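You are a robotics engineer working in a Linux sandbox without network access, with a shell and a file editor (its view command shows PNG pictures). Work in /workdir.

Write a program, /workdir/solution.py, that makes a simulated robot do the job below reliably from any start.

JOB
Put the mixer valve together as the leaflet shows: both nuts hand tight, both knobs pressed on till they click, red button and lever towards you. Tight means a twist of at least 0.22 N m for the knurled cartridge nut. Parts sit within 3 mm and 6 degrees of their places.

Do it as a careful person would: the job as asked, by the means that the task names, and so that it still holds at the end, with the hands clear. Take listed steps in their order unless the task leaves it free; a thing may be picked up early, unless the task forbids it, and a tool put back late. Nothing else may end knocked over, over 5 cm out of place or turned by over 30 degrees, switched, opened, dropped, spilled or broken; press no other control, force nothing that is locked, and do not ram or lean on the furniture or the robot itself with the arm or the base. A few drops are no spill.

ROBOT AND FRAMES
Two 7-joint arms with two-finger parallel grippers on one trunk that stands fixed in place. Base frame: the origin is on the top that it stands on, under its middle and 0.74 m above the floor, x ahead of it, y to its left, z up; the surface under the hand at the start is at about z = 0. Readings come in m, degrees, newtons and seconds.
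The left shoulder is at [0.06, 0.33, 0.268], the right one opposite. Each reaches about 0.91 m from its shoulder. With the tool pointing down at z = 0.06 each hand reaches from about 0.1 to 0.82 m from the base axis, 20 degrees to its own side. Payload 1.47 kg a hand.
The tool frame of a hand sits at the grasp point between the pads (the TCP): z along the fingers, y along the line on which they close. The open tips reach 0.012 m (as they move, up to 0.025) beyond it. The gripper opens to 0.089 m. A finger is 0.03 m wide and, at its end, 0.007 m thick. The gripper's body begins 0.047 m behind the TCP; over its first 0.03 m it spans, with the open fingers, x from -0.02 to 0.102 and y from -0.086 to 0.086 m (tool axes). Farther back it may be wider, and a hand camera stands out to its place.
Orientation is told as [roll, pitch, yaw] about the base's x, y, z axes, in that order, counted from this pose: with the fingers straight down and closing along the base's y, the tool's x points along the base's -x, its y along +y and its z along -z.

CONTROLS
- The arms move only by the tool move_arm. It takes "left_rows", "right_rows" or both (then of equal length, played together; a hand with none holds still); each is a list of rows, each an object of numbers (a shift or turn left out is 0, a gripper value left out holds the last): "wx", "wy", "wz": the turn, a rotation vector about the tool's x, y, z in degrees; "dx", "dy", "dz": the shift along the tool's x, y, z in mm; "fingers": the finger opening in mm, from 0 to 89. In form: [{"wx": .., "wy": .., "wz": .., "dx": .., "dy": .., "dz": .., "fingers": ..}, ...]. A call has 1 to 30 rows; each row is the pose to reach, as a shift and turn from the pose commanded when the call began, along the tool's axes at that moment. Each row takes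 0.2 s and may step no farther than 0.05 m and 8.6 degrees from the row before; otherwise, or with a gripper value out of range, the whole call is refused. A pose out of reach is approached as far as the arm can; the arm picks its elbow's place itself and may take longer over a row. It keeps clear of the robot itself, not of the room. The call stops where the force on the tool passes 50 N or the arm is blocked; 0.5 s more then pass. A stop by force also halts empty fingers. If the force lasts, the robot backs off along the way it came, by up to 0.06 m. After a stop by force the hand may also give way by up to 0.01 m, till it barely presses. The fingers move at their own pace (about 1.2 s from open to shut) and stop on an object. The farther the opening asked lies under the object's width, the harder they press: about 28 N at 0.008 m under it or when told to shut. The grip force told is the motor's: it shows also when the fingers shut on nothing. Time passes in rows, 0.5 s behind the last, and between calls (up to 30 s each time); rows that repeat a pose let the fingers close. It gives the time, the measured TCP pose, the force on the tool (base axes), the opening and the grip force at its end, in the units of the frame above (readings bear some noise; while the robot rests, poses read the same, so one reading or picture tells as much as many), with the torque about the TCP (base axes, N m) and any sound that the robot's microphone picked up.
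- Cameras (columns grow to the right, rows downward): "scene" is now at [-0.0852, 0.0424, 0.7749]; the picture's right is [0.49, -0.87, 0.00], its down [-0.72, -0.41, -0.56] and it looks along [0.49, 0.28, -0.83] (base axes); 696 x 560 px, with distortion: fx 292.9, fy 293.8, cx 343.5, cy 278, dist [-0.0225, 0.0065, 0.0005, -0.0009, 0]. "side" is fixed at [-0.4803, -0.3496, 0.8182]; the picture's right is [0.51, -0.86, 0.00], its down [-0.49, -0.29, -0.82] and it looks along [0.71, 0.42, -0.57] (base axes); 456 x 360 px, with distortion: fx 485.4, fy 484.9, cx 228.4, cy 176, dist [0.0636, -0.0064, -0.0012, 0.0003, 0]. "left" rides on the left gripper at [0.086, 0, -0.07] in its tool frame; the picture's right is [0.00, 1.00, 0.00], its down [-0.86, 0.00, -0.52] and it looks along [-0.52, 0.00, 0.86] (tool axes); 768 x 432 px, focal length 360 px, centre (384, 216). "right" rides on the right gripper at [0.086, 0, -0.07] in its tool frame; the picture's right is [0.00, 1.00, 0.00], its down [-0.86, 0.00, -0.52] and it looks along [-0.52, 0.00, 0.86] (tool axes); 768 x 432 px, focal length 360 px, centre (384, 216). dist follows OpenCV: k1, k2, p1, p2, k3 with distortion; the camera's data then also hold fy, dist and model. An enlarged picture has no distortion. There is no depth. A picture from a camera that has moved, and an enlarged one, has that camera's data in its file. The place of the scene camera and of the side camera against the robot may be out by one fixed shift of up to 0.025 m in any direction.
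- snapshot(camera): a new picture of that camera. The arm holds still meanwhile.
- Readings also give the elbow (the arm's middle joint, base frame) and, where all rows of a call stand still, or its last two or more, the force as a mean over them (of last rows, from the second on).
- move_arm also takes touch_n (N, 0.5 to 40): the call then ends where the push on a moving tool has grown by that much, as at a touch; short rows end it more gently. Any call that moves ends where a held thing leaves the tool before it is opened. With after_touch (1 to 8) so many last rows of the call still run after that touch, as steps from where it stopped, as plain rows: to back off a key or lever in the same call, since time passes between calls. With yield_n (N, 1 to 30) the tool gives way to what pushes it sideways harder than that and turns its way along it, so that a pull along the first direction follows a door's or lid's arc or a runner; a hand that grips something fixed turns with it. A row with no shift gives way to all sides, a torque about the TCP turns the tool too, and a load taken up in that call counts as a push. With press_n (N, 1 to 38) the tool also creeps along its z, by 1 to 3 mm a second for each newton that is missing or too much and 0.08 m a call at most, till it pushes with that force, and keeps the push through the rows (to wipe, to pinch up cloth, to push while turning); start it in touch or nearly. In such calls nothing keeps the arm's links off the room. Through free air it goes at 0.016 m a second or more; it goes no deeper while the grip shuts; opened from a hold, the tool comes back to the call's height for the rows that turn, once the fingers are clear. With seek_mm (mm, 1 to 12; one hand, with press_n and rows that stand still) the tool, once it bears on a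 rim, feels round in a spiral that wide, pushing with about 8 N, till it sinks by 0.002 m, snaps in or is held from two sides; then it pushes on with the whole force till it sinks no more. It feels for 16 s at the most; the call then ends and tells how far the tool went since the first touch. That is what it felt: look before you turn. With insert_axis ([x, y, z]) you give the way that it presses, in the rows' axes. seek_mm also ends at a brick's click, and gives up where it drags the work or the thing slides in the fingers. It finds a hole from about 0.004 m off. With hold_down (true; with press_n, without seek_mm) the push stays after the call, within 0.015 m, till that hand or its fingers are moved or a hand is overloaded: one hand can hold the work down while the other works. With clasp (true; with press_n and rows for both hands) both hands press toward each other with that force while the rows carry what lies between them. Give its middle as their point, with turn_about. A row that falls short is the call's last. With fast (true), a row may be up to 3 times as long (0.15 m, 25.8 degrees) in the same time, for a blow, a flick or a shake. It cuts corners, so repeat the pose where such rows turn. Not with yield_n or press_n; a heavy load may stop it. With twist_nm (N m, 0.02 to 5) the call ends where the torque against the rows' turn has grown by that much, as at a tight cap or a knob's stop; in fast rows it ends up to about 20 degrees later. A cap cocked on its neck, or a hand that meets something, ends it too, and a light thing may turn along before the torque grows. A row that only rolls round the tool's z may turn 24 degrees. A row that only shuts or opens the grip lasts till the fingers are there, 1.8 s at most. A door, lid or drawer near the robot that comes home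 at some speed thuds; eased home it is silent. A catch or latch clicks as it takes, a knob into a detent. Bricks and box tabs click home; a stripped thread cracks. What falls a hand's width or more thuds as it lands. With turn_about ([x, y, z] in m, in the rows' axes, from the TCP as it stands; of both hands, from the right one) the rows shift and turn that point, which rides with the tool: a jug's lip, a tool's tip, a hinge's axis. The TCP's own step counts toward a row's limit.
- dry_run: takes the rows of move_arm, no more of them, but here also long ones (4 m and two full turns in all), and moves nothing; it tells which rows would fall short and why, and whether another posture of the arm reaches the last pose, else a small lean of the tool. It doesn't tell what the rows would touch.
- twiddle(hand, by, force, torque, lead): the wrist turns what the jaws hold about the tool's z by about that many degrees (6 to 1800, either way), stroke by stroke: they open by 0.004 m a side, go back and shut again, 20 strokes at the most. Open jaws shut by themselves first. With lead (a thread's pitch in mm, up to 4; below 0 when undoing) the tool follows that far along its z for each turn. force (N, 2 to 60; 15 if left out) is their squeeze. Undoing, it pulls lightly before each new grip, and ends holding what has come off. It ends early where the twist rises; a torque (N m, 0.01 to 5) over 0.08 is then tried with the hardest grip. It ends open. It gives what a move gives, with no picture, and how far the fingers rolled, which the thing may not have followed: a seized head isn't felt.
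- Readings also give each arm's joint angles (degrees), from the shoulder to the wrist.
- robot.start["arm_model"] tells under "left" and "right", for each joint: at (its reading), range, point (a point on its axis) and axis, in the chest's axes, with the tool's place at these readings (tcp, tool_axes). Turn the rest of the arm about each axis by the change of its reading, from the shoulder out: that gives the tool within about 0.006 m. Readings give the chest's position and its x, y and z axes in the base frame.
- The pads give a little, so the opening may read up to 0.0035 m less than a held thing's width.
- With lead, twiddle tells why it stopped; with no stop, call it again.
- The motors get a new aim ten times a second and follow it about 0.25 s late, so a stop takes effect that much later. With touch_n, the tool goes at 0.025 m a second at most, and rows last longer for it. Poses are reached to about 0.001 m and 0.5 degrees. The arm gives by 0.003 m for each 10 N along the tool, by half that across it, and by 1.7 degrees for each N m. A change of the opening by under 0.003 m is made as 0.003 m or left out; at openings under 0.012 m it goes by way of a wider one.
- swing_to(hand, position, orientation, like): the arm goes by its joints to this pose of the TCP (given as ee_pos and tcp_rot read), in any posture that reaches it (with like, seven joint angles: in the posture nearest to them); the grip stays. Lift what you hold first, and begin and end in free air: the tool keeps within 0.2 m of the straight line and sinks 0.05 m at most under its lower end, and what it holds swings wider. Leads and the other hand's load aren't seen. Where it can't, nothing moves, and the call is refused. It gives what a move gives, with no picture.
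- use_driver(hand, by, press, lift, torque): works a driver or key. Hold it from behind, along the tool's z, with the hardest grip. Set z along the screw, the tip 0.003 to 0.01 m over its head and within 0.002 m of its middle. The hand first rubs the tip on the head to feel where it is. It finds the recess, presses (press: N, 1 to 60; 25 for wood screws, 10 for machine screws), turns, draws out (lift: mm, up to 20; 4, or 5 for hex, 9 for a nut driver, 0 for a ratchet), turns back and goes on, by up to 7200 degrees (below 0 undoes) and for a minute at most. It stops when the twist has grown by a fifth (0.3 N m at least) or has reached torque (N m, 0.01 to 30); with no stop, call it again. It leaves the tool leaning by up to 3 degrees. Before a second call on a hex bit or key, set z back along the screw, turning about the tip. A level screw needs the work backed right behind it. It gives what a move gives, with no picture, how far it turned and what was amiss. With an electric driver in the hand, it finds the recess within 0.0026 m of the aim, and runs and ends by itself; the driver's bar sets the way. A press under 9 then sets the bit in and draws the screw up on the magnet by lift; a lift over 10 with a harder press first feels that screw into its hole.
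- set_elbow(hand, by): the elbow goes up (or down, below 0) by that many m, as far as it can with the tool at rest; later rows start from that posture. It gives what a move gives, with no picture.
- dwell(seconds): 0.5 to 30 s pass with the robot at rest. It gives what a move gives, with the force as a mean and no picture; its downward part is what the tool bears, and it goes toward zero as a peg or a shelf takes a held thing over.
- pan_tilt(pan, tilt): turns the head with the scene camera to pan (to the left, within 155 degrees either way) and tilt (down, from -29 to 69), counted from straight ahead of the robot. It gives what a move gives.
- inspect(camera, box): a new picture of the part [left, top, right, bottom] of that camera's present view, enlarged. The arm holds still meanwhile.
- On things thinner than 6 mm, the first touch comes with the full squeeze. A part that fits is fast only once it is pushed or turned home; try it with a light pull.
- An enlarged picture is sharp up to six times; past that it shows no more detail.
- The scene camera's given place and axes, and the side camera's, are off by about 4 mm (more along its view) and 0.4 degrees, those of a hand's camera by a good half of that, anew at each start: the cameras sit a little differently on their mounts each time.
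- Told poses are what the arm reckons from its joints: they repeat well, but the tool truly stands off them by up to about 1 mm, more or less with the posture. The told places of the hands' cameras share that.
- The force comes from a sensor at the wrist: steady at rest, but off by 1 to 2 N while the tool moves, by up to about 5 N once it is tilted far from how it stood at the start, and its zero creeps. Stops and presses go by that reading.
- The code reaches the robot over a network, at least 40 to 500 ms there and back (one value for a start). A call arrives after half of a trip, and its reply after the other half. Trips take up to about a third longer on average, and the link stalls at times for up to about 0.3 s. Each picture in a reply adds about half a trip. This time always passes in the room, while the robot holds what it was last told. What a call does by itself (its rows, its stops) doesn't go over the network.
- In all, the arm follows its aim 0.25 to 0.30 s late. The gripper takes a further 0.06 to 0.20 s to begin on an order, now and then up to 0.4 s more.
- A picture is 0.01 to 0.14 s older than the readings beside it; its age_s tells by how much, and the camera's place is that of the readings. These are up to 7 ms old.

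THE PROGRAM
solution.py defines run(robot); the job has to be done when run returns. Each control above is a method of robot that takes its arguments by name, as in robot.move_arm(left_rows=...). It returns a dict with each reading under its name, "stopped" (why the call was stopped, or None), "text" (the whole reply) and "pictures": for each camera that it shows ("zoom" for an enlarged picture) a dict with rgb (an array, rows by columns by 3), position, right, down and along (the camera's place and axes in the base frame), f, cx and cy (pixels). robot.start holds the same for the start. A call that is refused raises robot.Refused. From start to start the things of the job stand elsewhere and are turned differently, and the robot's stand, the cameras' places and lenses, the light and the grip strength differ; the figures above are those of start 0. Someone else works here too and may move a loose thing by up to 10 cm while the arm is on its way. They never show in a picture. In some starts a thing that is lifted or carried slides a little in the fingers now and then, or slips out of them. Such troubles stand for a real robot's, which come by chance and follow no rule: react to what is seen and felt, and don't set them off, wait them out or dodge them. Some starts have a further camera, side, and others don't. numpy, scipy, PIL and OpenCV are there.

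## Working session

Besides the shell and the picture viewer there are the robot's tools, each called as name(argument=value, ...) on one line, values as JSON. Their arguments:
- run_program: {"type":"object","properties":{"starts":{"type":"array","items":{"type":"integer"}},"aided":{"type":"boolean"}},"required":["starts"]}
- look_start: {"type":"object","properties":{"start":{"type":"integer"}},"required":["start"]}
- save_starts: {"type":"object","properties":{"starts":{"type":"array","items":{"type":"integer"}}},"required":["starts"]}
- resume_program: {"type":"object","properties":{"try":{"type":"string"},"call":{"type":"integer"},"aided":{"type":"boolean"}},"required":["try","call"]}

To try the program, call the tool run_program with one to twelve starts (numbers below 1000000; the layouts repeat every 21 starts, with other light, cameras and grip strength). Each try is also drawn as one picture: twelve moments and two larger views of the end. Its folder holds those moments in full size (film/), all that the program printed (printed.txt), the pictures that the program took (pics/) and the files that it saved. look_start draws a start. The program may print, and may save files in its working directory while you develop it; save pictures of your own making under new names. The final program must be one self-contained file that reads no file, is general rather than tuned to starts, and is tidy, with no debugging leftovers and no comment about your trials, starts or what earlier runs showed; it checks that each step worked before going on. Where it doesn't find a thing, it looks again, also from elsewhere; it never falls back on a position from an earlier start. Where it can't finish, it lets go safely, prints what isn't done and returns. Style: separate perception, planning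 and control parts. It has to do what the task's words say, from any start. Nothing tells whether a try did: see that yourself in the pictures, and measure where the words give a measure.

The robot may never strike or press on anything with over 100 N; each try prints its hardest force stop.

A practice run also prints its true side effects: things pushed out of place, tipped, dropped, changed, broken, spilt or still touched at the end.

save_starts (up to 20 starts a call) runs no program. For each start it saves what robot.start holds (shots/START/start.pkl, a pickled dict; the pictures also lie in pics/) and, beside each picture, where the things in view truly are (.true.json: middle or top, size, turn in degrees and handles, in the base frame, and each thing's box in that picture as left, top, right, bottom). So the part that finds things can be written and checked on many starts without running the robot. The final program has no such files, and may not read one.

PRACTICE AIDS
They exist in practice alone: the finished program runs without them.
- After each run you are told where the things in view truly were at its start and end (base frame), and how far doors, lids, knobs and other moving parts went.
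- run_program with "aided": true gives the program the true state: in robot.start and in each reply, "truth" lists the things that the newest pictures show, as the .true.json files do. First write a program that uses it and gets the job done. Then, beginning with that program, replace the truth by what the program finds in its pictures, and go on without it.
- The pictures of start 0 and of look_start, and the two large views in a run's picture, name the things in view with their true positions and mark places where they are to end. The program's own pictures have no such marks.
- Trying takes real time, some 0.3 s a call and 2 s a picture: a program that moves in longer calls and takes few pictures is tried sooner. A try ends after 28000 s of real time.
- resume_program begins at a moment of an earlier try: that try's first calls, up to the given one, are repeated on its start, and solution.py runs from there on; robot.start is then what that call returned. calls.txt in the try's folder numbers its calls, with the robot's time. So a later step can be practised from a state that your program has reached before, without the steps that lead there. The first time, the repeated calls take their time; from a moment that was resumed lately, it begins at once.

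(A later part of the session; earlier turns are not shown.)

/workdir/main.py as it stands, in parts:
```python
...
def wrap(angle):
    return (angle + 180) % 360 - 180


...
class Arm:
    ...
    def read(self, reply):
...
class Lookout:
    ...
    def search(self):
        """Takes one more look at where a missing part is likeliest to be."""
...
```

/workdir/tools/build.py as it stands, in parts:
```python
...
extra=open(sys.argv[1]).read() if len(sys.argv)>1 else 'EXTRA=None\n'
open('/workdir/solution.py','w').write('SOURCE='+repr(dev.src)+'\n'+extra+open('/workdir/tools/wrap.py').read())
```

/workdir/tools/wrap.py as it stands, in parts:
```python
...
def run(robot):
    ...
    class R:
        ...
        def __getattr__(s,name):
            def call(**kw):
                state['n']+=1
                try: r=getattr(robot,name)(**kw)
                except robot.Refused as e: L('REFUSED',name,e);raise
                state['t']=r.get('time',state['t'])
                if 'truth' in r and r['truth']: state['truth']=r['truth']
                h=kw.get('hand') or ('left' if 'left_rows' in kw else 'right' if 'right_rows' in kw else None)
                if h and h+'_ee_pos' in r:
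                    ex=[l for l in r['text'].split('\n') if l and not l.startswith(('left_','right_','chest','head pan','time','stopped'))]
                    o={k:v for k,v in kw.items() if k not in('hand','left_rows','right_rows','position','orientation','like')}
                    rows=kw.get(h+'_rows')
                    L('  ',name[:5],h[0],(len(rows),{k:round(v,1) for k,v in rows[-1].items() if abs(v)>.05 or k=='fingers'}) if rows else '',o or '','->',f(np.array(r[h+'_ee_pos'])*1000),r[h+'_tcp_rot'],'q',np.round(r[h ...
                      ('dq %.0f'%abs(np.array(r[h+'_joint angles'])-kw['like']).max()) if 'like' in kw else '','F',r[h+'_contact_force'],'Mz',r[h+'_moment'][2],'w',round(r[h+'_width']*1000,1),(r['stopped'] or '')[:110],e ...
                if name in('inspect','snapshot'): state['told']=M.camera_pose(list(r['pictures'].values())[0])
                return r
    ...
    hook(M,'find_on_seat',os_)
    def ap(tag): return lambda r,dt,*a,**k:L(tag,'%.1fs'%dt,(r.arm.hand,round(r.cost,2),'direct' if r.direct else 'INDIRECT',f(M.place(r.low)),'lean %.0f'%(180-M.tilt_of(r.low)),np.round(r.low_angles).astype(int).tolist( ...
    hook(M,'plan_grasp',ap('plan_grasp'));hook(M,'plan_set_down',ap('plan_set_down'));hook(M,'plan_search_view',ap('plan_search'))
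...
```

```bash
cd /workdir; ls runs/014_start0 runs/014_start2 runs/014_start2/pics; cat runs/014_start2/log.txt | cut -c1-260; grep -h "valve\|leaflet\|wall" runs/014_start{4,10}/log.txt | cut -c1-200; head -75 runs/014_start0/log.txt | cut -c1-330
```

```text
runs/014_start0:
calls.txt
film
film.png
log.txt
pics
printed.txt
rec.pkl
solution.py

runs/014_start2:
calls.txt
film
film.png
log.txt
pics
printed.txt
rec.pkl
solution.py

runs/014_start2/pics:
000_left.json
000_left.png
000_right.json
000_right.png
000_scene.json
000_scene.png
000_side.json
000_side.png
001_zoom.json
001_zoom.png
002_zoom.json
002_zoom.png
003_zoom.json
003_zoom.png
004_zoom.json
004_zoom.png
005_zoom.json
005_zoom.png
006_zoom.json
006_zoom.png
007_zoom.json
007_zoom.png
008_zoom.json
008_zoom.png
009_zoom.json
009_zoom.png
013_left.json
013_left.png
015_left.json
015_left.png
017_left.json
017_left.png
   0.0 #9 valve 0.66 [414.0, 125.5, 0.0, -0.0, -0.0, -134.5] wood [0.25 0.38 4.85]
   0.0 #9 leaflet 0.72 [589.6, -77.0, 0.0, -0.0, -0.0, -142.5]
   0.0 #9 wall [0.0, 412.5, 0.0, 0.0, 0.0, 0.0]
   4.3 #10    swing r   -> [243.9, -146.5, 399.8] [0.1, -0.2, -2.9] q [44, -40, 0, 123, 0, 97, -132] dq 1 F [-0.5, 0.6, -0.4] Mz 0.01 w 88.8  
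   6.9 #11    swing l   -> [383.8, 95.3, 154.6] [-0.2, 0.1, -106.0] q [35, -7, 1, 138, 0, 50, 110] dq 1 F [0.3, -0.2, -0.1] Mz 0.01 w 88.8  
   6.9 #12 valve closely 0.42 [392.8, 139.7, 0.0, -0.0, -0.0, -135.4] wood [0.21 0.35 4.89]
   6.9 #12 EXC in calibrate Setback("the valve isn't where it seemed to be")
   8.0 #13    swing l   -> [384.3, 95.7, 155.0] [-0.2, 0.0, -105.9] q [35, -8, 1, 138, 0, 50, 110] dq 1 F [0.2, 0.1, 0.2] Mz 0.0 w 88.8  
   8.0 #14 valve closely 0.43 [392.9, 139.8, 0.0, -0.0, -0.0, -135.5] wood [0.21 0.35 4.9 ]
   8.0 #14 EXC in calibrate Setback("the valve isn't where it seemed to be")
   9.2 #15    swing l   -> [384.3, 95.7, 155.0] [-0.2, 0.0, -105.9] q [35, -8, 1, 138, 0, 50, 110] dq 1 F [0.2, 0.2, -0.3] Mz 0.0 w 88.8  
   9.2 #16 valve closely 0.43 [393.0, 139.7, 0.0, -0.0, -0.0, -135.6] wood [0.21 0.35 4.93]
   9.2 #16 EXC in calibrate Setback("the valve isn't where it seemed to be")
   0.0 #9 valve 0.69 [375.5, 100.5, 0.0, -0.0, -0.0, -134.5] wood [0.19 0.35 5.13]
   0.0 #9 leaflet 0.74 [579.9, -56.9, 0.0, -0.0, -0.0, -125.3]
   0.0 #9 wall [1.7, 393.5, 0.0, 0.0, 0.0, 1.0]
   6.1 #12 valve closely 0.42 [360.8, 105.2, 0.0, -0.0, -0.0, -135.0] wood [0.18 0.32 5.05]
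   6.1 #12 EXC in calibrate Setback("the valve isn't where it seemed to be")
   7.3 #14 valve closely 0.43 [360.3, 104.9, 0.0, -0.0, -0.0, -135.1] wood [0.18 0.32 5.14]
   7.3 #14 EXC in calibrate Setback("the valve isn't where it seemed to be")
   8.5 #16 valve closely 0.43 [360.4, 104.9, 0.0, -0.0, -0.0, -135.0] wood [0.18 0.32 5.17]
   8.5 #16 EXC in calibrate Setback("the valve isn't where it seemed to be")
   0.0 #9 valve 0.73 [393.5, 130.5, 0.0, -0.0, -0.0, -134.5] wood [0.25 0.36 4.77]
   0.0 #9 leaflet 0.78 [473.1, -104.6, 0.0, -0.0, -0.0, -115.7]
   0.0 #9 wall [-0.0, 404.4, 0.0, 0.0, 0.0, 0.0]
  10.0 #12 valve closely 0.41 [394.8, 139.4, 0.0, -0.0, -0.0, -135.2] wood [0.2  0.35 4.88]
  10.0 #12 EXC in calibrate Setback("the valve isn't where it seemed to be")
  11.5 #14 valve closely 0.4 [395.5, 139.2, 0.0, -0.0, -0.0, -135.5] wood [0.2  0.35 4.89]
  11.5 #14 EXC in calibrate Setback("the valve isn't where it seemed to be")
  13.2 #16 valve closely 0.4 [395.1, 139.5, 0.0, -0.0, -0.0, -135.3] wood [0.2  0.35 4.89]
  13.2 #16 EXC in calibrate Setback("the valve isn't where it seemed to be")
   0.0 #9 valve 0.67 [418.0, 158.0, 0.0, -0.0, -0.0, -134.5] wood [0.23 0.4  4.91]
   0.0 #9 leaflet 0.75 [597.4, -45.4, 0.0, -0.0, -0.0, -126.5]
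   0.0 #9 wall [1.7, 403.9, 0.0, 0.0, 0.0, 1.0]
   4.3 #10    swing r   -> [243.7, -146.0, 399.4] [-0.1, -0.1, -4.5] q [45, -40, 0, 122, 0, 97, -130] dq 0 F [-0.2, -0.3, 0.0] Mz 0.0 w 88.8  
   6.9 #11    swing l   -> [388.5, 127.8, 154.4] [-0.1, 0.3, -101.6] q [32, -10, 0, 141, 0, 50, 110] dq 0 F [0.3, 0.2, -0.1] Mz 0.01 w 88.8  
   6.9 #12 valve closely 0.5 [394.6, 139.8, 0.0, -0.0, -0.0, -135.3] wood [0.22 0.38 5.04]
  10.3 #14    swing l   -> [418.3, 158.0, 155.2] [0.0, 0.2, 154.2] q [29, -8, -3, 139, -1, 49, 0] dq 3 F [-0.2, 0.1, -0.1] Mz 0.01 w 88.8  
  13.4 #16    swing l   -> [447.4, 187.2, 154.8] [0.0, 0.2, 49.9] q [25, -5, -5, 136, 0, 50, -110] dq 5 F [-0.1, -0.3, 0.0] Mz 0.01 w 88.8  
  13.4 #17 mount error [ 0.66 -0.39 -1.39  0.12  0.11 -0.21] valve [ 395.78  140.46    0.     -0.     -0.   -135.07] [0.74, 0.72, 0.48]
  13.4 #17 mount vs nominal left [ 0.42  0.96  0.24  0.13  0.11 -0.23]
  15.9 #18    swing l   -> [206.8, 244.9, 419.6] [-0.2, 0.0, 40.4] q [31, -54, 0, 125, 0, 109, -109] dq 1 F [-0.2, -0.2, 0.1] Mz 0.01 w 88.8  
  18.1 #19    swing r   -> [425.4, 170.0, 154.7] [-0.2, 0.1, -16.2] q [53, 33, 1, 84, 0, 64, -110] dq 1 F [0.0, -0.3, 0.0] Mz 0.01 w 88.8  
  18.1 #20 valve closely 0.63 [396.1, 140.0, 0.0, -0.0, -0.0, -135.4] wood [0.21 0.37 5.03]
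  21.5 #22    swing r   -> [396.0, 140.2, 155.0] [0.1, 0.1, -125.6] q [54, 24, 0, 97, 0, 59, 0] dq 0 F [-0.3, 0.2, -0.1] Mz 0.0 w 88.8  
  24.7 #24    swing r   -> [366.1, 110.9, 154.9] [-0.2, 0.1, 125.4] q [57, 17, -2, 108, 1, 55, 110] dq 2 F [0.2, -0.1, -0.2] Mz -0.01 w 88.8  
  24.7 #25 mount error [ 0.49  0.43 -3.69 -0.13  0.24 -0.13] valve [ 395.9   141.03    0.     -0.     -0.   -134.85] [0.75, 0.73, 0.64]
  24.7 #25 mount vs nominal right [-0.51 -0.01 -4.31 -0.05  0.2  -0.16]
  27.9 #26    swing l   -> [-60.7, 209.7, 420.1] [0.1, 0.2, -63.9] q [133, -54, 1, 125, 1, 109, -110] dq 2 F [0.3, -0.2, 0.0] Mz 0.0 w 88.8  
  29.8 #27    swing r   -> [189.8, -104.9, 400.5] [-0.2, -0.1, 130.4] q [58, -40, 1, 122, 1, 97, 109] dq 2 F [-0.5, -0.4, 0.0] Mz 0.0 w 88.8  
  29.8 #36 scene shift [-11.7, -15.4, -18.1]
  29.8 #36 leaflet 0.8 [565.7, -50.0, 0.0, -0.0, -0.0, -126.4]
  29.8 #36 observe 1.4s blue cartridge 0.70 [702.1, 397.0, 0.0] y0.0 t0.0 | cartridge nut 0.90 [134.1, 18.7, 0.0] y0.0 t0.0 | cartridge nut 0.89 [544.6, 305.7, 0.0] y0.0 t0.0 | stop ring 0.93 [605.2, 389.1, 0.0] y0.0 t0.0 | sleeve 0.86 [483.7, 101.2, 0.0] y0.0 t0.0 | sleeve 0.79 [241.1, -105.4, 0.0] y0.0 t0.0 | face plate 0.75 [
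  29.8 #36 === STEP white cartridge into the hot bore
  29.8 #36 plan_search 0.1s ('right', np.float64(-0.43), 'direct', [360.1, 189.6, 240.0], 'lean 0', [60, 25, 0, 81, 0, 73, 45])
  35.1 #37    swing r   -> [360.5, 189.8, 239.8] [-0.1, -0.1, -165.0] q [57, 26, 4, 81, -2, 74, 46] dq 4 F [0.1, 0.0, 0.3] Mz 0.0 w 88.8  
  35.1 #38 observe 1.5s blue cartridge 0.70 [702.1, 397.0, 0.0] y0.0 t0.0 | cartridge nut 0.89 [544.6, 305.7, 0.0] y0.0 t0.0 | cartridge nut 0.84 [135.3, 17.6, 0.0] y0.0 t0.0 | stop ring 0.93 [605.2, 389.1, 0.0] y0.0 t0.0 | sleeve 0.86 [483.7, 101.2, 0.0] y0.0 t0.0 | sleeve 0.84 [243.5, -106.2, 0.0] y0.0 t0.0 | face plate 0.56 [
  35.1 #38 plan_search 0.1s ('left', np.float64(-0.51), 'direct', [660.1, 329.8, 240.0], 'lean 0', [0, 26, 0, 81, 0, 73, 45])
  39.3 #39    swing r   -> [207.0, -245.5, 420.0] [0.0, 0.1, 164.2] q [31, -54, 0, 125, 0, 109, 47] dq 1 F [-0.1, 0.1, -0.1] Mz 0.0 w 88.8  
  41.2 #40    swing l   -> [127.4, 79.1, 400.5] [0.0, 0.3, -5.2] q [74, -40, 0, 122, 0, 97, -111] dq 0 F [0.1, -0.1, -0.1] Mz 0.01 w 88.8  
  43.6 #41    swing l   -> [409.4, 61.9, 368.0] [0.3, -0.1, 110.2] q [42, -7, -5, 101, 0, 86, -32] dq 5 F [0.1, -0.2, 0.2] Mz 0.01 w 88.8  
  46.0 #42    swing l   -> [660.2, 330.3, 239.7] [0.2, 0.0, -134.8] q [0, 25, 0, 81, 0, 73, 45] dq 0 F [0.1, 0.0, 0.4] Mz 0.01 w 88.8  
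  46.0 #43 observe 1.5s blue cartridge 0.59 [704.2, 397.6, 0.0] y0.0 t0.0 | cartridge nut 0.93 [545.5, 305.7, 0.0] y0.0 t0.0 | cartridge nut 0.84 [135.3, 17.6, 0.0] y0.0 t0.0 | stop ring 0.98 [605.5, 390.1, 0.0] y0.0 t0.0 | sleeve 0.84 [243.5, -106.2, 0.0] y0.0 t0.0 | sleeve 0.82 [486.1, 101.9, 0.0] y0.0 t0.0 | face plate 0.87 [
  46.0 #43 plan_search 0.1s ('left', np.float64(-0.29), 'direct', [168.7, -75.7, 260.0], 'lean 0', [75, -11, 0, 123, 0, 68, 135])
  48.9 #44    swing r   -> [224.0, -286.2, 419.9] [-0.1, -0.2, 148.3] q [14, -54, 0, 125, 1, 109, 46] dq 2 F [-0.3, 0.0, 0.1] Mz -0.01 w 88.8  
  50.8 #45    swing l   -> [468.2, 16.1, 263.8] [0.2, 0.0, -127.5] q [36, 7, 2, 102, 0, 70, 90] dq 2 F [0.4, 0.0, -0.1] Mz 0.0 w 88.8  
  52.6 #46    swing l   -> [168.0, -75.3, 259.7] [0.1, -0.2, -120.0] q [72, -11, 3, 123, 1, 67, 135] dq 3 F [0.1, -0.1, -0.2] Mz 0.0 w 88.8  
  52.6 #47 observe 1.3s white cartridge 0.60 [177.2, -84.6, 0.0] y0.0 t0.0 | blue cartridge 0.59 [704.2, 397.6, 0.0] y0.0 t0.0 | cartridge nut 0.95 [133.0, 18.7, 0.0] y0.0 t0.0 | cartridge nut 0.93 [545.5, 305.7, 0.0] y0.0 t0.0 | stop ring 0.98 [605.5, 390.1, 0.0] y0.0 t0.0 | sleeve 0.83 [240.6, -105.8, 0.0] y0.0 t0.0 | sleeve 0
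  52.6 #47 plan_grasp 0.1s ('left', np.float64(16.45), 'direct', [177.2, -84.6, 54.0], 'lean 0', [74, 10, 0, 137, 0, 33, 59])
  55.7 #48    move_ l (1, {'fingers': 31.1})  -> [168.7, -75.3, 259.8] [0.1, -0.2, -120.0] q [72, -11, 3, 123, 1, 67, 134]  F [0.3, -0.3, -0.1] Mz 0.0 w 30.7  ["left joints allow a turn about the tool's z of: [310.0, -40.0]"]
  58.0 #49    swing l   -> [177.1, -84.7, 144.1] [-0.2, 0.1, 164.8] q [73, -1, 2, 133, 0, 48, 59] dq 2 F [0.2, 0.1, 0.0] Mz 0.01 w 30.7  
  58.0 #50 observe 1.0s white cartridge 0.61 [177.0, -85.2, 0.0] y0.0 t0.0 | blue cartridge 0.59 [704.2, 397.6, 0.0] y0.0 t0.0 | cartridge nut 0.93 [545.5, 305.7, 0.0] y0.0 t0.0 | cartridge nut 0.70 [132.8, 19.4, 0.0] y0.0 t0.0 | stop ring 0.98 [605.5, 390.1, 0.0] y0.0 t0.0 | sleeve 0.86 [240.2, -106.4, 0.0] y0.0 t0.0 | sleeve 0
  58.0 #51 refind white cartridge 0.68 [177.1, -85.2, -0.7] y0.0 t0.0 was white cartridge 0.61 [177.0, -85.2, 0.0] y0.0 t0.0
  58.0 #51 plan_grasp 0.1s ('left', np.float64(14.94), 'direct', [177.1, -85.2, 53.3], 'lean 0', [74, 11, 0, 137, 0, 33, 59])
  61.8 #52    move_ l (2, {'dy': 0.6, 'dz': 45.8, 'wx': -0.2, 'wy': -0.1, 'wz': -0.2}) {'touch_n': 4.0} -> [177.2, -85.4, 97.9] [0.1, -0.3, 164.9] q [72, 4, 2, 135, 0, 40, 59]  F [0.2, -0.2, 0.2] Mz 0.02 w 30.7  ["left joints allow a turn about the tool's z of: [230.0, -110.0]"]
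  64.8 #53    move_ l (12, {'dy': -0.3, 'dz': 44.6, 'wx': 0.1, 'wy': 0.3, 'wz': -0.1}) {'touch_n': 4.0} -> [176.8, -85.0, 53.6] [0.0, 0.3, 165.4] q [72, 10, 2, 137, -1, 32, 61]  F [0.1, 0.0, 0.1] Mz 0.01 w 30.7  ["left joints allow a turn about the tool's z of: [280.0, -120.0]"]
  66.2 #54    move_ l (1, {'fingers': 0.0})  -> [176.8, -85.1, 53.7] [0.0, 0.3, 165.4] q [72, 10, 2, 137, -1, 32, 61]  F [0.2, -0.1, 0.1] Mz 0.01 w 18.1  ["left joints allow a turn about the tool's z of: [280.0, -120.0]"]
  68.0 #55    move_ l (6, {'dx': 0.7, 'dz': -89.6, 'wy': -0.3, 'wz': 0.4})  -> [177.5, -84.8, 143.2] [0.1, -0.3, 164.9] q [71, -1, 3, 133, 0, 48, 59]  F [0.2, 0.0, -0.6] Mz 0.01 w 18.1  ["left joints allow a turn about the tool's z of: [230.0, -110.0]"]
  69.9 #56    swing l   -> [425.9, 171.2, 189.9] [-0.1, 0.4, -134.7] q [23, -11, 0, 135, 0, 56, 69] dq 1 F [-0.1, -0.6, -0.7] Mz 0.01 w 18.1  
  69.9 #57 in hand 0.0s white cartridge 0.74 change [-1.26  0.24  1.55] [ 0.03  0.93 -0.  ] hold [-1.28  0.24 55.99]
  71.1 #58    move_ l (2, {'dx': 0.8, 'dy': 0.2, 'dz': 10.9, 'wx': -0.1, 'wy': -1.0})  -> [425.9, 170.2, 178.5] [0.2, -0.5, -134.6] q [23, -10, 0, 136, 1, 54, 68]  F [0.4, -0.2, -0.5] Mz 0.01 w 18.1  ["left joints allow a turn about the tool's z of: [250.0, -110.0]"]
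  73.7 #59    move_ l (10, {'dx': 2.0, 'dy': -0.7, 'dz': 46.5, 'wx': 0.2, 'wy': -0.1}) {'touch_n': 4.0} -> [426.2, 171.3, 131.8] [0.0, -1.0, -134.6] q [23, -5, 0, 140, 1, 46, 68]  F [0.3, 0.0, -0.6] Mz 0.01 w 18.1  ["left joints allow a turn about the tool's z of: [240.0, -110.0]"]
  75.5 #60    move_ l (16, {'dx': 1.1, 'dy': 0.1, 'dz': 31.8, 'wy': 0.4}) {'touch_n': 4.0} -> [426.2, 171.0, 124.8] [0.1, -1.0, -134.6] q [23, -4, 0, 140, 1, 44, 67]  F [-0.1, -1.0, -0.2] Mz 0.02 w 18.1 stopped in row 6 (left hand): the force on the tool changed by as much as was asked; the commanded pose now li ["left joints al
  77.5 #61    move_ l (7, {'dx': -1.2, 'dy': 0.1, 'dz': -66.1})  -> [426.6, 172.0, 190.7] [-0.3, -0.8, -134.6] q [22, -10, 1, 134, 1, 56, 68]  F [0.0, -0.2, -0.7] Mz 0.0 w 18.1  ["left joints allow a turn about the tool's z of: [250.0, -110.0]"]
  77.5 #62 in hand 0.0s white cartridge 0.74 change [-0.08  0.02  0.05] [-0.01 -0.12  0.  ] hold [-1.36  0.26 56.04]
  78.7 #63    move_ l (2, {'dx': -0.1, 'dy': 0.3, 'dz': 11.7, 'wx': -0.3, 'wy': 0.3})  -> [426.9, 171.8, 179.5] [0.4, -0.4, -134.6] q [22, -10, 1, 136, 1, 54, 68]  F [0.1, -0.2, -0.3] Mz 0.01 w 18.1  ["left joints allow a turn about the tool's z of: [250.0, -110.0]"]
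  81.3 #64    move_ l (10, {'dy': -0.4, 'dz': 47.5, 'wx': 0.4, 'wy': -0.1}) {'touch_n': 4.0} -> [426.2, 171.5, 131.9] [-0.2, -0.3, -134.6] q [22, -5, 1, 140, 0, 46, 68]  F [0.2, -0.3, -0.6] Mz 0.01 w 18.1  ["left joints allow a turn about the tool's z of: [240.0, -110.0]"]
  83.1 #65    move_ l (16, {'dx': 0.6, 'dy': 0.3, 'dz': 31.9, 'wx': -0.2, 'wy': -0.2}) {'touch_n': 4.0} -> [425.7, 170.5, 124.4] [-0.1, -0.3, -134.6] q [22, -4, 1, 140, 0, 44, 68]  F [-0.2, -0.5, -0.3] Mz 0.01 w 18.1 stopped in row 6 (left hand): the force on the tool changed by as much as was asked; the commanded pose now li ["
 100.0 #66    move_ l (3, {}) {'press_n': 8, 'seek_mm': 3} -> [423.9, 170.9, 101.7] [2.7, 0.9, -133.6] q [22, -3, 2, 145, 0, 36, 70]  F [-0.2, -0.6, 0.9] Mz 0.02 w 18.1 stopped in row 3 (left hand): it sank and bears again, or is held from two sides; the commanded pose is now th ["left joints allow a turn about the tool's z of: 
 101.2 #67    move_ l (1, {'dy': -0.1, 'dz': 1.7}) {'touch_n': 4.0} -> [423.9, 170.8, 101.7] [2.6, 0.9, -133.6] q [22, -3, 2, 145, 0, 36, 70]  F [0.2, -0.3, 0.6] Mz 0.01 w 18.1 stopped in row 1 (left hand): the force on the tool changed by as much as was asked; the commanded pose now li ["left joints allow a turn about the tool'
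 101.2 #67 inserted: foot -2.3 over rest off [1.08 1.19]
 102.2 #68    move_ l (1, {'fingers': 27.1})  -> [423.9, 170.9, 101.6] [2.6, 0.9, -133.6] q [22, -3, 2, 145, 0, 36, 70]  F [0.0, 0.0, 0.0] Mz 0.01 w 26.6  ["left joints allow a turn about the tool's z of: [240.0, -100.0]"]
 104.0 #69    move_ l (6, {'dx': 1.4, 'dy': 3.9, 'dz': -86.9})  -> [423.9, 170.7, 189.4] [2.7, 0.9, -133.6] q [21, -13, 2, 138, 1, 52, 69]  F [0.5, -0.1, 0.1] Mz 0.01 w 26.6  ["left joints allow a turn about the tool's z of: [250.0, -110.0]"]
 104.0 #70 on seat white cartridge 0.81 [ 0.41  0.7  -1.33  0.01 -0.27 -0.  ]
 104.0 #70 === STEP blue cartridge into the cold bore
 104.0 #70 plan_grasp 0.1s ('left', np.float64(18.0), 'direct', [704.2, 397.6, 54.0], 'lean 0', [-6, 46, 0, 79, 0, 55, 69])
 105.2 #71    move_ l (1, {'fingers': 31.1})  -> [423.9, 170.7, 189.1] [2.6, 0.9, -133.6] q [21, -13, 2, 138, 1, 52, 69]  F [0.2, 0.1, 0.1] Mz 0.01 w 30.7  ["left joints allow a turn about the tool's z of: [250.0, -110.0]"]
 107.5 #72    swing l   -> [704.1, 398.0, 144.0] [-0.1, 0.0, -105.0] q [-5, 40, -1, 74, 1, 66, 69] dq 1 F [0.2, -0.2, 0.1] Mz 0.02 w 30.7  
 107.5 #73 observe 0.7s blue cartridge 0.72 [705.0, 397.8, 0.0] y0.0 t0.0 | cartridge nut 0.83 [545.4, 305.6, 0.0] y0.0 t0.0 | cartridge nut 0.70 [132.8, 19.4, 0.0] y0.0 t0.0 | stop ring 0.96 [605.4, 390.0, 0.0] y0.0 t0.0 | sleeve 0.86 [240.2, -106.4, 0.0] y0.0 t0.0 | sleeve 0.82 [486.1, 101.9, 0.0] y0.0 t0.0 | face plate 0.87 [
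 107.5 #74 refind blue cartridge 0.77 [704.7, 397.7, -0.8] y0.0 t0.0 was blue cartridge 0.72 [705.0, 397.8, 0.0] y0.0 t0.0
 107.5 #74 plan_grasp 0.1s ('left', np.float64(15.51), 'direct', [704.7, 397.7, 53.2], 'lean 0', [-6, 46, 0, 79, 0, 55, 69])
 111.0 #75    move_ l (2, {'dx': -0.1, 'dy': 0.8, 'dz': 45.8, 'wx': -0.1}) {'touch_n': 4.0} -> [704.5, 397.7, 98.2] [-0.1, 0.0, -105.0] q [-5, 42, -1, 77, 1, 60, 68]  F [0.0, 0.0, 0.1] Mz 0.02 w 30.7  ["left joints allow a turn about the tool's z of: [270.0, -120.0]"]
 114.0 #76    move_ l (12, {'dx': 0.1, 'dy': 0.3, 'dz': 45.0, 'wx': -0.1}) {'touch_n': 4.0} -> [705.1, 397.6, 53.4] [-0.1, 0.0, -105.0] q [-5, 46, -2, 79, 1, 55, 68]  F [0.2, -0.1, 0.0] Mz 0.02 w 30.7  ["left joints allow a turn about the tool's z of: [270.0, -120.0]"]
 115.4 #77    move_ l (1, {'fingers': 0.0})  -> [705.1, 397.6, 52.9] [-0.1, 0.0, -105.0] q [-5, 46, -2, 79, 1, 55, 68]  F [0.3, -0.1, 0.3] Mz 0.02 w 18.1  ["left joints allow a turn about the tool's z of: [270.0, -120.0]"]
 117.4 #78    move_ l (7, {'dy': -0.5, 'dz': -90.3, 'wx': -0.1})  -> [705.0, 397.5, 143.3] [-0.1, 0.0, -105.0] q [-5, 40, -2, 74, 1, 66, 68]  F [0.3, -0.2, -0.8] Mz 0.01 w 18.1  ["left joints allow a turn about the tool's z of: [260.0, -120.0]"]
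 119.6 #79    swing l   -> [365.3, 110.9, 188.5] [0.2, -0.1, -150.0] q [34, -15, 1, 140, 0, 56, 65] dq 1 F [0.5, -0.1, -0.7] Mz 0.02 w 18.1  
```

```bash
cd /workdir; python3 - <<'E'
p='/workdir/tools/wrap.py';s=open(p).read()
s=s.replace("if l and not l.startswith(","if l and 'joints allow' not in l and not l.startswith(")
s=s.replace("round(r.cost,2)","round(float(r.cost),2)")
open(p,'w').write(s)
E
cat > tools/lg.py <<'E'
import sys,re
# lg.py RUN [from to] [-m]   compact log; -m shows moves
a=[x for x in sys.argv[1:] if x[0]!='-'];mv='-m' in sys.argv;ob='-o' in sys.argv
import glob
f=glob.glob('/workdir/runs/'+a[0]+'/log.txt')[0];lo,hi=(float(a[1]),float(a[2])) if len(a)>1 else (0,1e9)
for l in open(f):
    try: t=float(l[:6])
    except: print(l.rstrip());continue
    if not lo<=t<=hi: continue
    l=re.sub(r'\["(left|right) joints allow[^"]*"\]','',l.rstrip());l=re.sub(r' +',' ',l).replace(', ',',').replace('np.float64','')
    l=re.sub(r'stopped in row (\d+) \((left|right) hand\): the force on the tool changed[^\[]*',r'TOUCH@\1 ',l).replace("'","").replace('touch_n','t')
    ismove=re.search(r'#\d+ (move_|swing|twidd|dwell)',l)
    if ismove and not mv and 'twidd' not in l and 'stopped' not in l and 'heard' not in l: continue
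    if ' observe ' in l and not ob: continue
    print(l[:330 if ' observe ' not in l else 700])
E
python3 tools/lg.py 014_start0 108 600 | cut -c1-250
```

```text
 119.6 #80 in hand 0.0s blue cartridge 0.72 change [-1.37 0.12 1.22] [0.28 1.03 0. ] hold [-1.35 0.12 54.91]
 127.1 #85 in hand 0.0s blue cartridge 0.71 change [-0. -0.01 0.14] [ 0.01 0.2 -0. ] hold [-1.35 0.11 55.05]
 136.0 #89 move_ l (3,{}) {press_n: 8,seek_mm: 3} -> [366.4,110.9,100.6] [-0.2,-1.0,-149.9] q [33,-5,2,146,2,40,64] F [0.0,0.0,0.9] Mz 0.01 w 18.1 stopped in row 3 (left hand): it sank and bears again,or is held from two sides; the commanded pose is 
 136.8 #90 inserted: foot -2.4 over rest off [ 1.9 -0.35]
 139.8 #93 on seat blue cartridge 0.71 [ 0.44 -0.03 -0.22 -0.15 -0.48 -0. ]
 139.8 #93 === STEP nut on the hot side
 139.8 #93 plan_grasp 0.1s (left,(13.1),direct,[545.4,305.6,29.8],lean 0,[3,22,0,125,0,33,63])
 142.7 #97 refind cartridge nut 0.92 [544.5,306.5,0.5] y0.0 t0.0 was cartridge nut 0.91 [545.2,305.6,0.0] y0.0 t0.0
 142.7 #97 plan_grasp 0.1s (left,(11.24),direct,[544.5,306.5,30.3],lean 0,[3,22,0,125,0,33,63])
 154.4 #103 in hand 0.0s cartridge nut 0.83 change [-0.15 0.23 0.36] [0.07 0.17 0. ] hold [-0.38 0.23 29.67]
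 160.4 #106 inserted: foot 0.2 over rest off [-0.32 0.12]
 206.8 #109 twidd l {by: 720,force: 25,torque: 0.35,lead: 1.5} -> [425.2,170.8,96.8] [-0.8,0.0,89.5] q [18,-1,6,143,0,38,-67] F [0.3,-0.2,0.0] Mz 0.01 w 54.0 [fingers rolled: 720.0,strokes: 5]
 247.1 #110 twidd l {by: 720,force: 25,torque: 0.35,lead: 1.5} -> [425.6,170.9,95.3] [-0.7,-0.1,80.0] q [15,-1,8,143,0,38,-76] F [0.3,-0.1,-0.3] Mz 0.0 w 53.6 the twist at the wrist rose to the torque asked for [fingers rolled: 416.0,strokes: 4]
 249.9 #113 on seat cartridge nut 0.85 [ 0.02 -0.06 0.4 -0.09 0.52 -0. ]
 249.9 #113 === STEP nut on the cold side
 249.9 #113 plan_grasp 0.2s (left,(45.63),direct,[132.8,19.4,29.8],lean 0,[77,-2,0,160,0,23,-148])
 253.5 #117 refind cartridge nut 0.94 [132.4,18.8,0.0] y0.0 t0.0 was cartridge nut 0.90 [133.6,18.2,0.0] y0.0 t0.0
 253.5 #117 plan_grasp 0.2s (left,(43.5),direct,[132.4,18.8,29.9],lean 0,[77,-2,0,160,0,23,-148])
 266.3 #123 in hand 0.0s cartridge nut 0.78 change [-2.04 0.2 0.43] [ 0.14 -0.72 -0. ] hold [-0.89 0.2 29.71]
 272.2 #126 inserted: foot 0.1 over rest off [-0.15 -0.41]
 327.4 #129 twidd l {by: 720,force: 25,torque: 0.35,lead: 1.5} -> [365.7,110.8,96.5] [-1.0,-0.1,60.4] q [28,-6,8,148,1,37,-85] F [0.3,-0.3,-0.3] Mz 0.02 w 53.6 [fingers rolled: 720.0,strokes: 5]
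 367.7 #130 twidd l {by: 720,force: 25,torque: 0.35,lead: 1.5} -> [365.3,112.0,94.7] [-0.7,0.9,80.3] q [25,-5,11,148,2,36,-66] F [0.3,-0.4,0.0] Mz 0.01 w 53.3 the twist at the wrist rose to the torque asked for [fingers rolled: 375.0,strokes: 4]
 370.6 #133 on seat cartridge nut 0.82 [-0.1 0.09 -0.32 -0.09 0.78 -0. ]
 370.6 #133 === STEP stop ring on the white cartridge
 370.6 #133 plan_grasp 0.1s (left,(17.34),direct,[605.4,390.0,26.7],lean 0,[-6,31,0,110,0,39,-66])
 373.4 #137 refind stop ring 0.99 [606.5,390.7,0.6] y0.0 t0.0 was stop ring 0.98 [605.8,389.8,0.0] y0.0 t0.0
 373.4 #137 plan_grasp 0.1s (left,(15.13),direct,[606.5,390.7,27.3],lean 0,[-6,31,0,109,0,39,-66])
 384.6 #142 EXC in fit Setback(the fingers missed the stop ring)
 384.6 #142 plan_grasp 0.1s (left,(15.17),direct,[606.5,390.7,27.3],lean 0,[-6,31,0,109,0,39,-66])
 386.4 #146 refind stop ring 0.05 [601.0,393.1,0.6] y0.0 t0.0 was stop ring 0.99 [606.5,390.7,0.6] y0.0 t0.0
 386.4 #146 plan_grasp 0.1s (left,(17.01),direct,[506.1,396.9,26.7],lean 0,[-9,17,0,133,0,30,-84])
 389.8 #150 refind stop ring 0.99 [506.6,396.5,0.6] y0.0 t0.0 was stop ring 0.98 [506.7,396.7,0.0] y0.0 t0.0
 389.8 #150 plan_grasp 0.1s (left,(15.01),direct,[506.6,396.5,27.3],lean 0,[-8,17,0,133,0,30,-83])
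 401.7 #156 in hand 0.0s stop ring 0.88 change [-1.06 0.23 0.97] [ 0.1 -0.71 -0. ] hold [-2.06 0.23 27.86]
 407.9 #159 inserted: foot -0.6 over rest off [-0.42 0.07]
 410.5 #162 on seat stop ring 0.97 [ 0.14 0.53 0.06 0.07 0.16 -0. ]
 410.5 #162 === STEP sleeve on the hot side
 410.5 #162 plan_grasp 0.1s (left,(17.23),direct,[486.1,101.9,50.6],lean 0,[28,19,0,125,0,36,-47])
 413.2 #166 refind sleeve 0.83 [483.6,100.2,0.9] y0.0 t0.0 was sleeve 0.82 [486.1,101.9,0.0] y0.0 t0.0
 413.2 #166 plan_grasp 0.1s (left,(15.7),direct,[483.6,100.2,51.5],lean 0,[28,18,0,126,0,36,-47])
 425.6 #173 in hand 0.2s sleeve 0.7 change [-1.19 -0.07 3.03] [ 0.29 0.23 -0. ] hold [-1.29 -0.07 54.93]
 434.2 #176 inserted: foot -2.0 over rest off [-0.36 -0.41]
 437.0 #179 on seat sleeve 0.94 [ 0.48 0.76 0.72 -0.15 0.33 -0. ]
 437.0 #179 === STEP sleeve on the cold side
 437.0 #179 plan_grasp 0.1s (left,(12.97),direct,[238.6,-104.4,50.6],lean 0,[68,17,0,128,0,35,-67])
 440.3 #183 refind sleeve 0.82 [239.8,-107.6,0.5] y0.0 t0.0 was sleeve 0.83 [240.6,-107.4,0.0] y0.0 t0.0
 440.3 #183 plan_grasp 0.1s (left,(11.02),direct,[239.8,-107.6,51.2],lean 0,[68,17,0,128,0,35,-67])
 452.1 #188 swing l -> [359.7,78.9,182.2] [-0.3,1.0,57.9] q [37,-12,2,138,2,54,-84] dq 3 F [-0.2,-0.4,0.0] Mz 0.0 w 9.2 stopped (left hand): the held thing left the tool; the commanded pose is now the measured one
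 452.1 #188 EXC in travel Slipped(array([359.7,78.9,182.2]))
 452.1 #188 plan_search 0.1s (left,(-0.58),direct,[465.7,221.2,260.0],lean 0,[15,-11,0,123,0,68,135])
 457.3 #190 plan_search 0.1s (left,(-0.43),direct,[465.8,438.6,260.0],lean 0,[-15,-11,0,123,0,68,135])
 460.8 #192 plan_search 0.1s (left,(-0.32),direct,[168.6,-75.8,260.0],lean 0,[75,-11,0,123,0,68,45])
 466.4 #195 plan_grasp 0.1s (left,(92.49),INDIRECT,[352.6,444.0,25.2],lean 15,[-17,3,0,151,-17,37,-28])
 473.7 #200 refind face plate 0.86 [355.5,443.0,0.3] y-26.4 t0.6 was face plate 0.86 [355.4,443.1,0.2] y-26.4 t0.6
 473.7 #200 plan_grasp 0.0s (left,(76.47),INDIRECT,[355.3,443.0,23.4],lean 1,[-21,-2,0,161,0,20,-48])
 485.4 #205 in hand 0.3s face plate 0.67 change [-0.3 0.24 0.36] [ 0.07 -0.29 -0.27] hold [-0.32 0.24 23.88]
 485.4 #205 plan_set_down 0.1s (left,(12.52),direct,[571.9,375.1,23.9],lean 1,[-5,26,0,119,-1,34,41])
 497.7 #210 plan_search 0.1s (left,(-0.69),direct,[480.0,329.8,260.0],lean 0,[0,-11,0,123,0,68,-45])
 500.4 #212 plan_grasp 0.1s (left,(20.1),direct,[203.2,605.6,50.6],lean 0,[-63,-9,0,161,0,27,-48])
 505.1 #216 refind sleeve 0.14 [208.8,608.5,0.2] y0.0 t0.0 was sleeve 0.50 [203.2,605.6,0.0] y0.0 t0.0
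 505.1 #216 plan_search 0.1s (left,(-0.5),direct,[465.8,438.5,260.0],lean 0,[-15,-11,0,123,0,68,-45])
 508.8 #218 plan_search 0.1s (left,(-0.25),direct,[639.7,485.2,240.0],lean 0,[-15,26,0,81,0,73,135])
 514.4 #220 plan_search 0.1s (right,(-0.29),direct,[168.6,75.6,260.0],lean 0,[75,-11,0,123,0,68,-45])
 525.9 #225 plan_search 0.1s (right,(-0.21),direct,[119.5,-107.8,300.0],lean 0,[75,-51,0,145,0,86,45])
 529.7 #236 scene shift [-11.9,-15.4,-17.6]
 529.7 #236 leaflet 0.78 [565.7,-50.0,0.0,-0.0,-0.0,-126.4]
 529.7 #236 plan_search 0.1s (right,(-0.25),direct,[119.5,-107.8,300.0],lean 0,[75,-51,0,145,0,86,45])
 529.7 #245 scene shift [-11.7,-15.4,-18.0]
 529.7 #245 leaflet 0.78 [565.7,-50.0,0.0,-0.0,-0.0,-126.4]
 529.7 #245 plan_search 0.2s (right,(-0.25),direct,[119.5,-107.8,300.0],lean 0,[75,-51,0,145,0,86,45])
 537.6 #247 plan_search 0.2s (right,(-0.25),direct,[119.5,-107.8,300.0],lean 0,[75,-51,0,145,0,86,45])
 537.6 #256 scene shift [-11.7,-15.5,-17.9]
 537.6 #256 leaflet 0.75 [564.7,-49.0,0.0,-0.0,-0.0,-126.4]
 537.6 #256 plan_search 0.2s (right,(-0.25),direct,[119.5,-107.8,300.0],lean 0,[75,-51,0,145,0,86,45])
 537.6 #265 scene shift [-11.8,-15.5,-17.7]
 537.6 #265 leaflet 0.75 [566.6,-47.1,0.0,-0.0,-0.0,-127.2]
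 537.6 #265 plan_search 0.2s (right,(-0.25),direct,[119.5,-107.8,300.0],lean 0,[75,-51,0,145,0,86,45])
 537.6 #274 scene shift [-11.6,-15.4,-18.0]
 537.6 #274 leaflet 0.75 [566.6,-47.1,0.0,-0.0,-0.0,-127.2]
 537.6 #274 plan_search 0.2s (right,(-0.25),direct,[119.5,-107.8,300.0],lean 0,[75,-51,0,145,0,86,45])
 537.6 #283 scene shift [-11.7,-15.4,-17.9]
 537.6 #283 leaflet 0.75 [566.6,-47.1,0.0,-0.0,-0.0,-127.2]
 537.6 #283 plan_search 0.2s (right,(-0.25),direct,[119.5,-107.8,300.0],lean 0,[75,-51,0,145,0,86,45])
 537.6 #292 scene shift [-11.8,-15.4,-17.8]
 537.6 #292 leaflet 0.75 [564.7,-49.0,0.0,-0.0,-0.0,-126.4]
 537.6 #292 plan_search 0.2s (right,(-0.25),direct,[119.5,-107.8,300.0],lean 0,[75,-51,0,145,0,86,45])
 537.6 #301 scene shift [-11.7,-15.4,-17.9]
 537.6 #301 leaflet 0.75 [566.6,-47.1,0.0,-0.0,-0.0,-127.2]
 537.6 #301 plan_search 0.2s (right,(-0.25),direct,[119.5,-107.8,300.0],lean 0,[75,-51,0,145,0,86,45])
 537.6 #310 scene shift [-11.7,-15.4,-18.0]
 537.6 #310 leaflet 0.75 [564.7,-49.0,0.0,-0.0,-0.0,-126.4]
 537.6 #310 plan_search 0.2s (right,(-0.25),direct,[119.5,-107.8,300.0],lean 0,[75,-51,0,145,0,86,45])
 537.6 #319 scene shift [-11.9,-15.4,-17.7]
 537.6 #319 leaflet 0.75 [564.7,-49.0,0.0,-0.0,-0.0,-126.4]
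 537.6 #319 plan_search 0.2s (right,(-0.25),direct,[119.5,-107.8,300.0],lean 0,[75,-51,0,145,0,86,45])
 537.6 #328 scene shift [-11.7,-15.5,-18.0]
 537.6 #328 leaflet 0.75 [566.6,-47.1,0.0,-0.0,-0.0,-127.2]
 537.6 #328 EXC in fit GiveUp("I cant find the sleeve")
```

View /workdir/runs/014_start0/film.png

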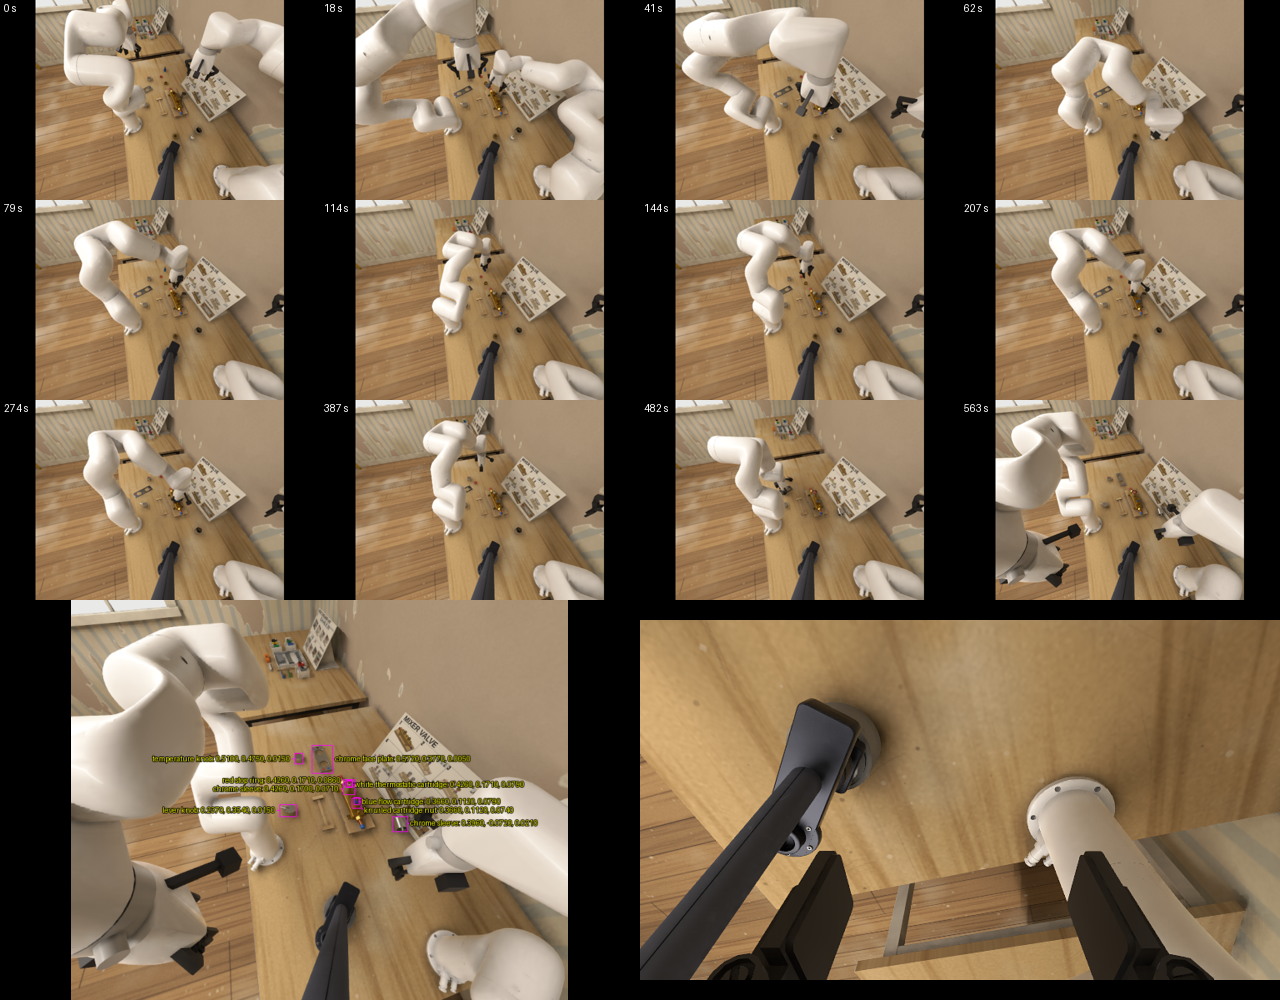

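```bash
cd /workdir; ls; wc -l src/*.py tools/*.py; nproc
```

```text
__pycache__
explib.py
main.py
pics
runs
shots
solution.py
src
start0
tools
valves.pkl
   105 src/a_geometry.py
   251 src/b_shapes.py
   232 src/c_vision.py
   262 src/d_find.py
   124 src/e_kin.py
   189 src/f_world.py
   158 src/g_plan.py
   122 src/h_arm.py
   374 src/i_job.py
     4 tools/build.py
    29 tools/dev.py
    15 tools/lg.py
    86 tools/meas.py
    14 tools/mont.py
    89 tools/wrap.py
  2054 total
2
```

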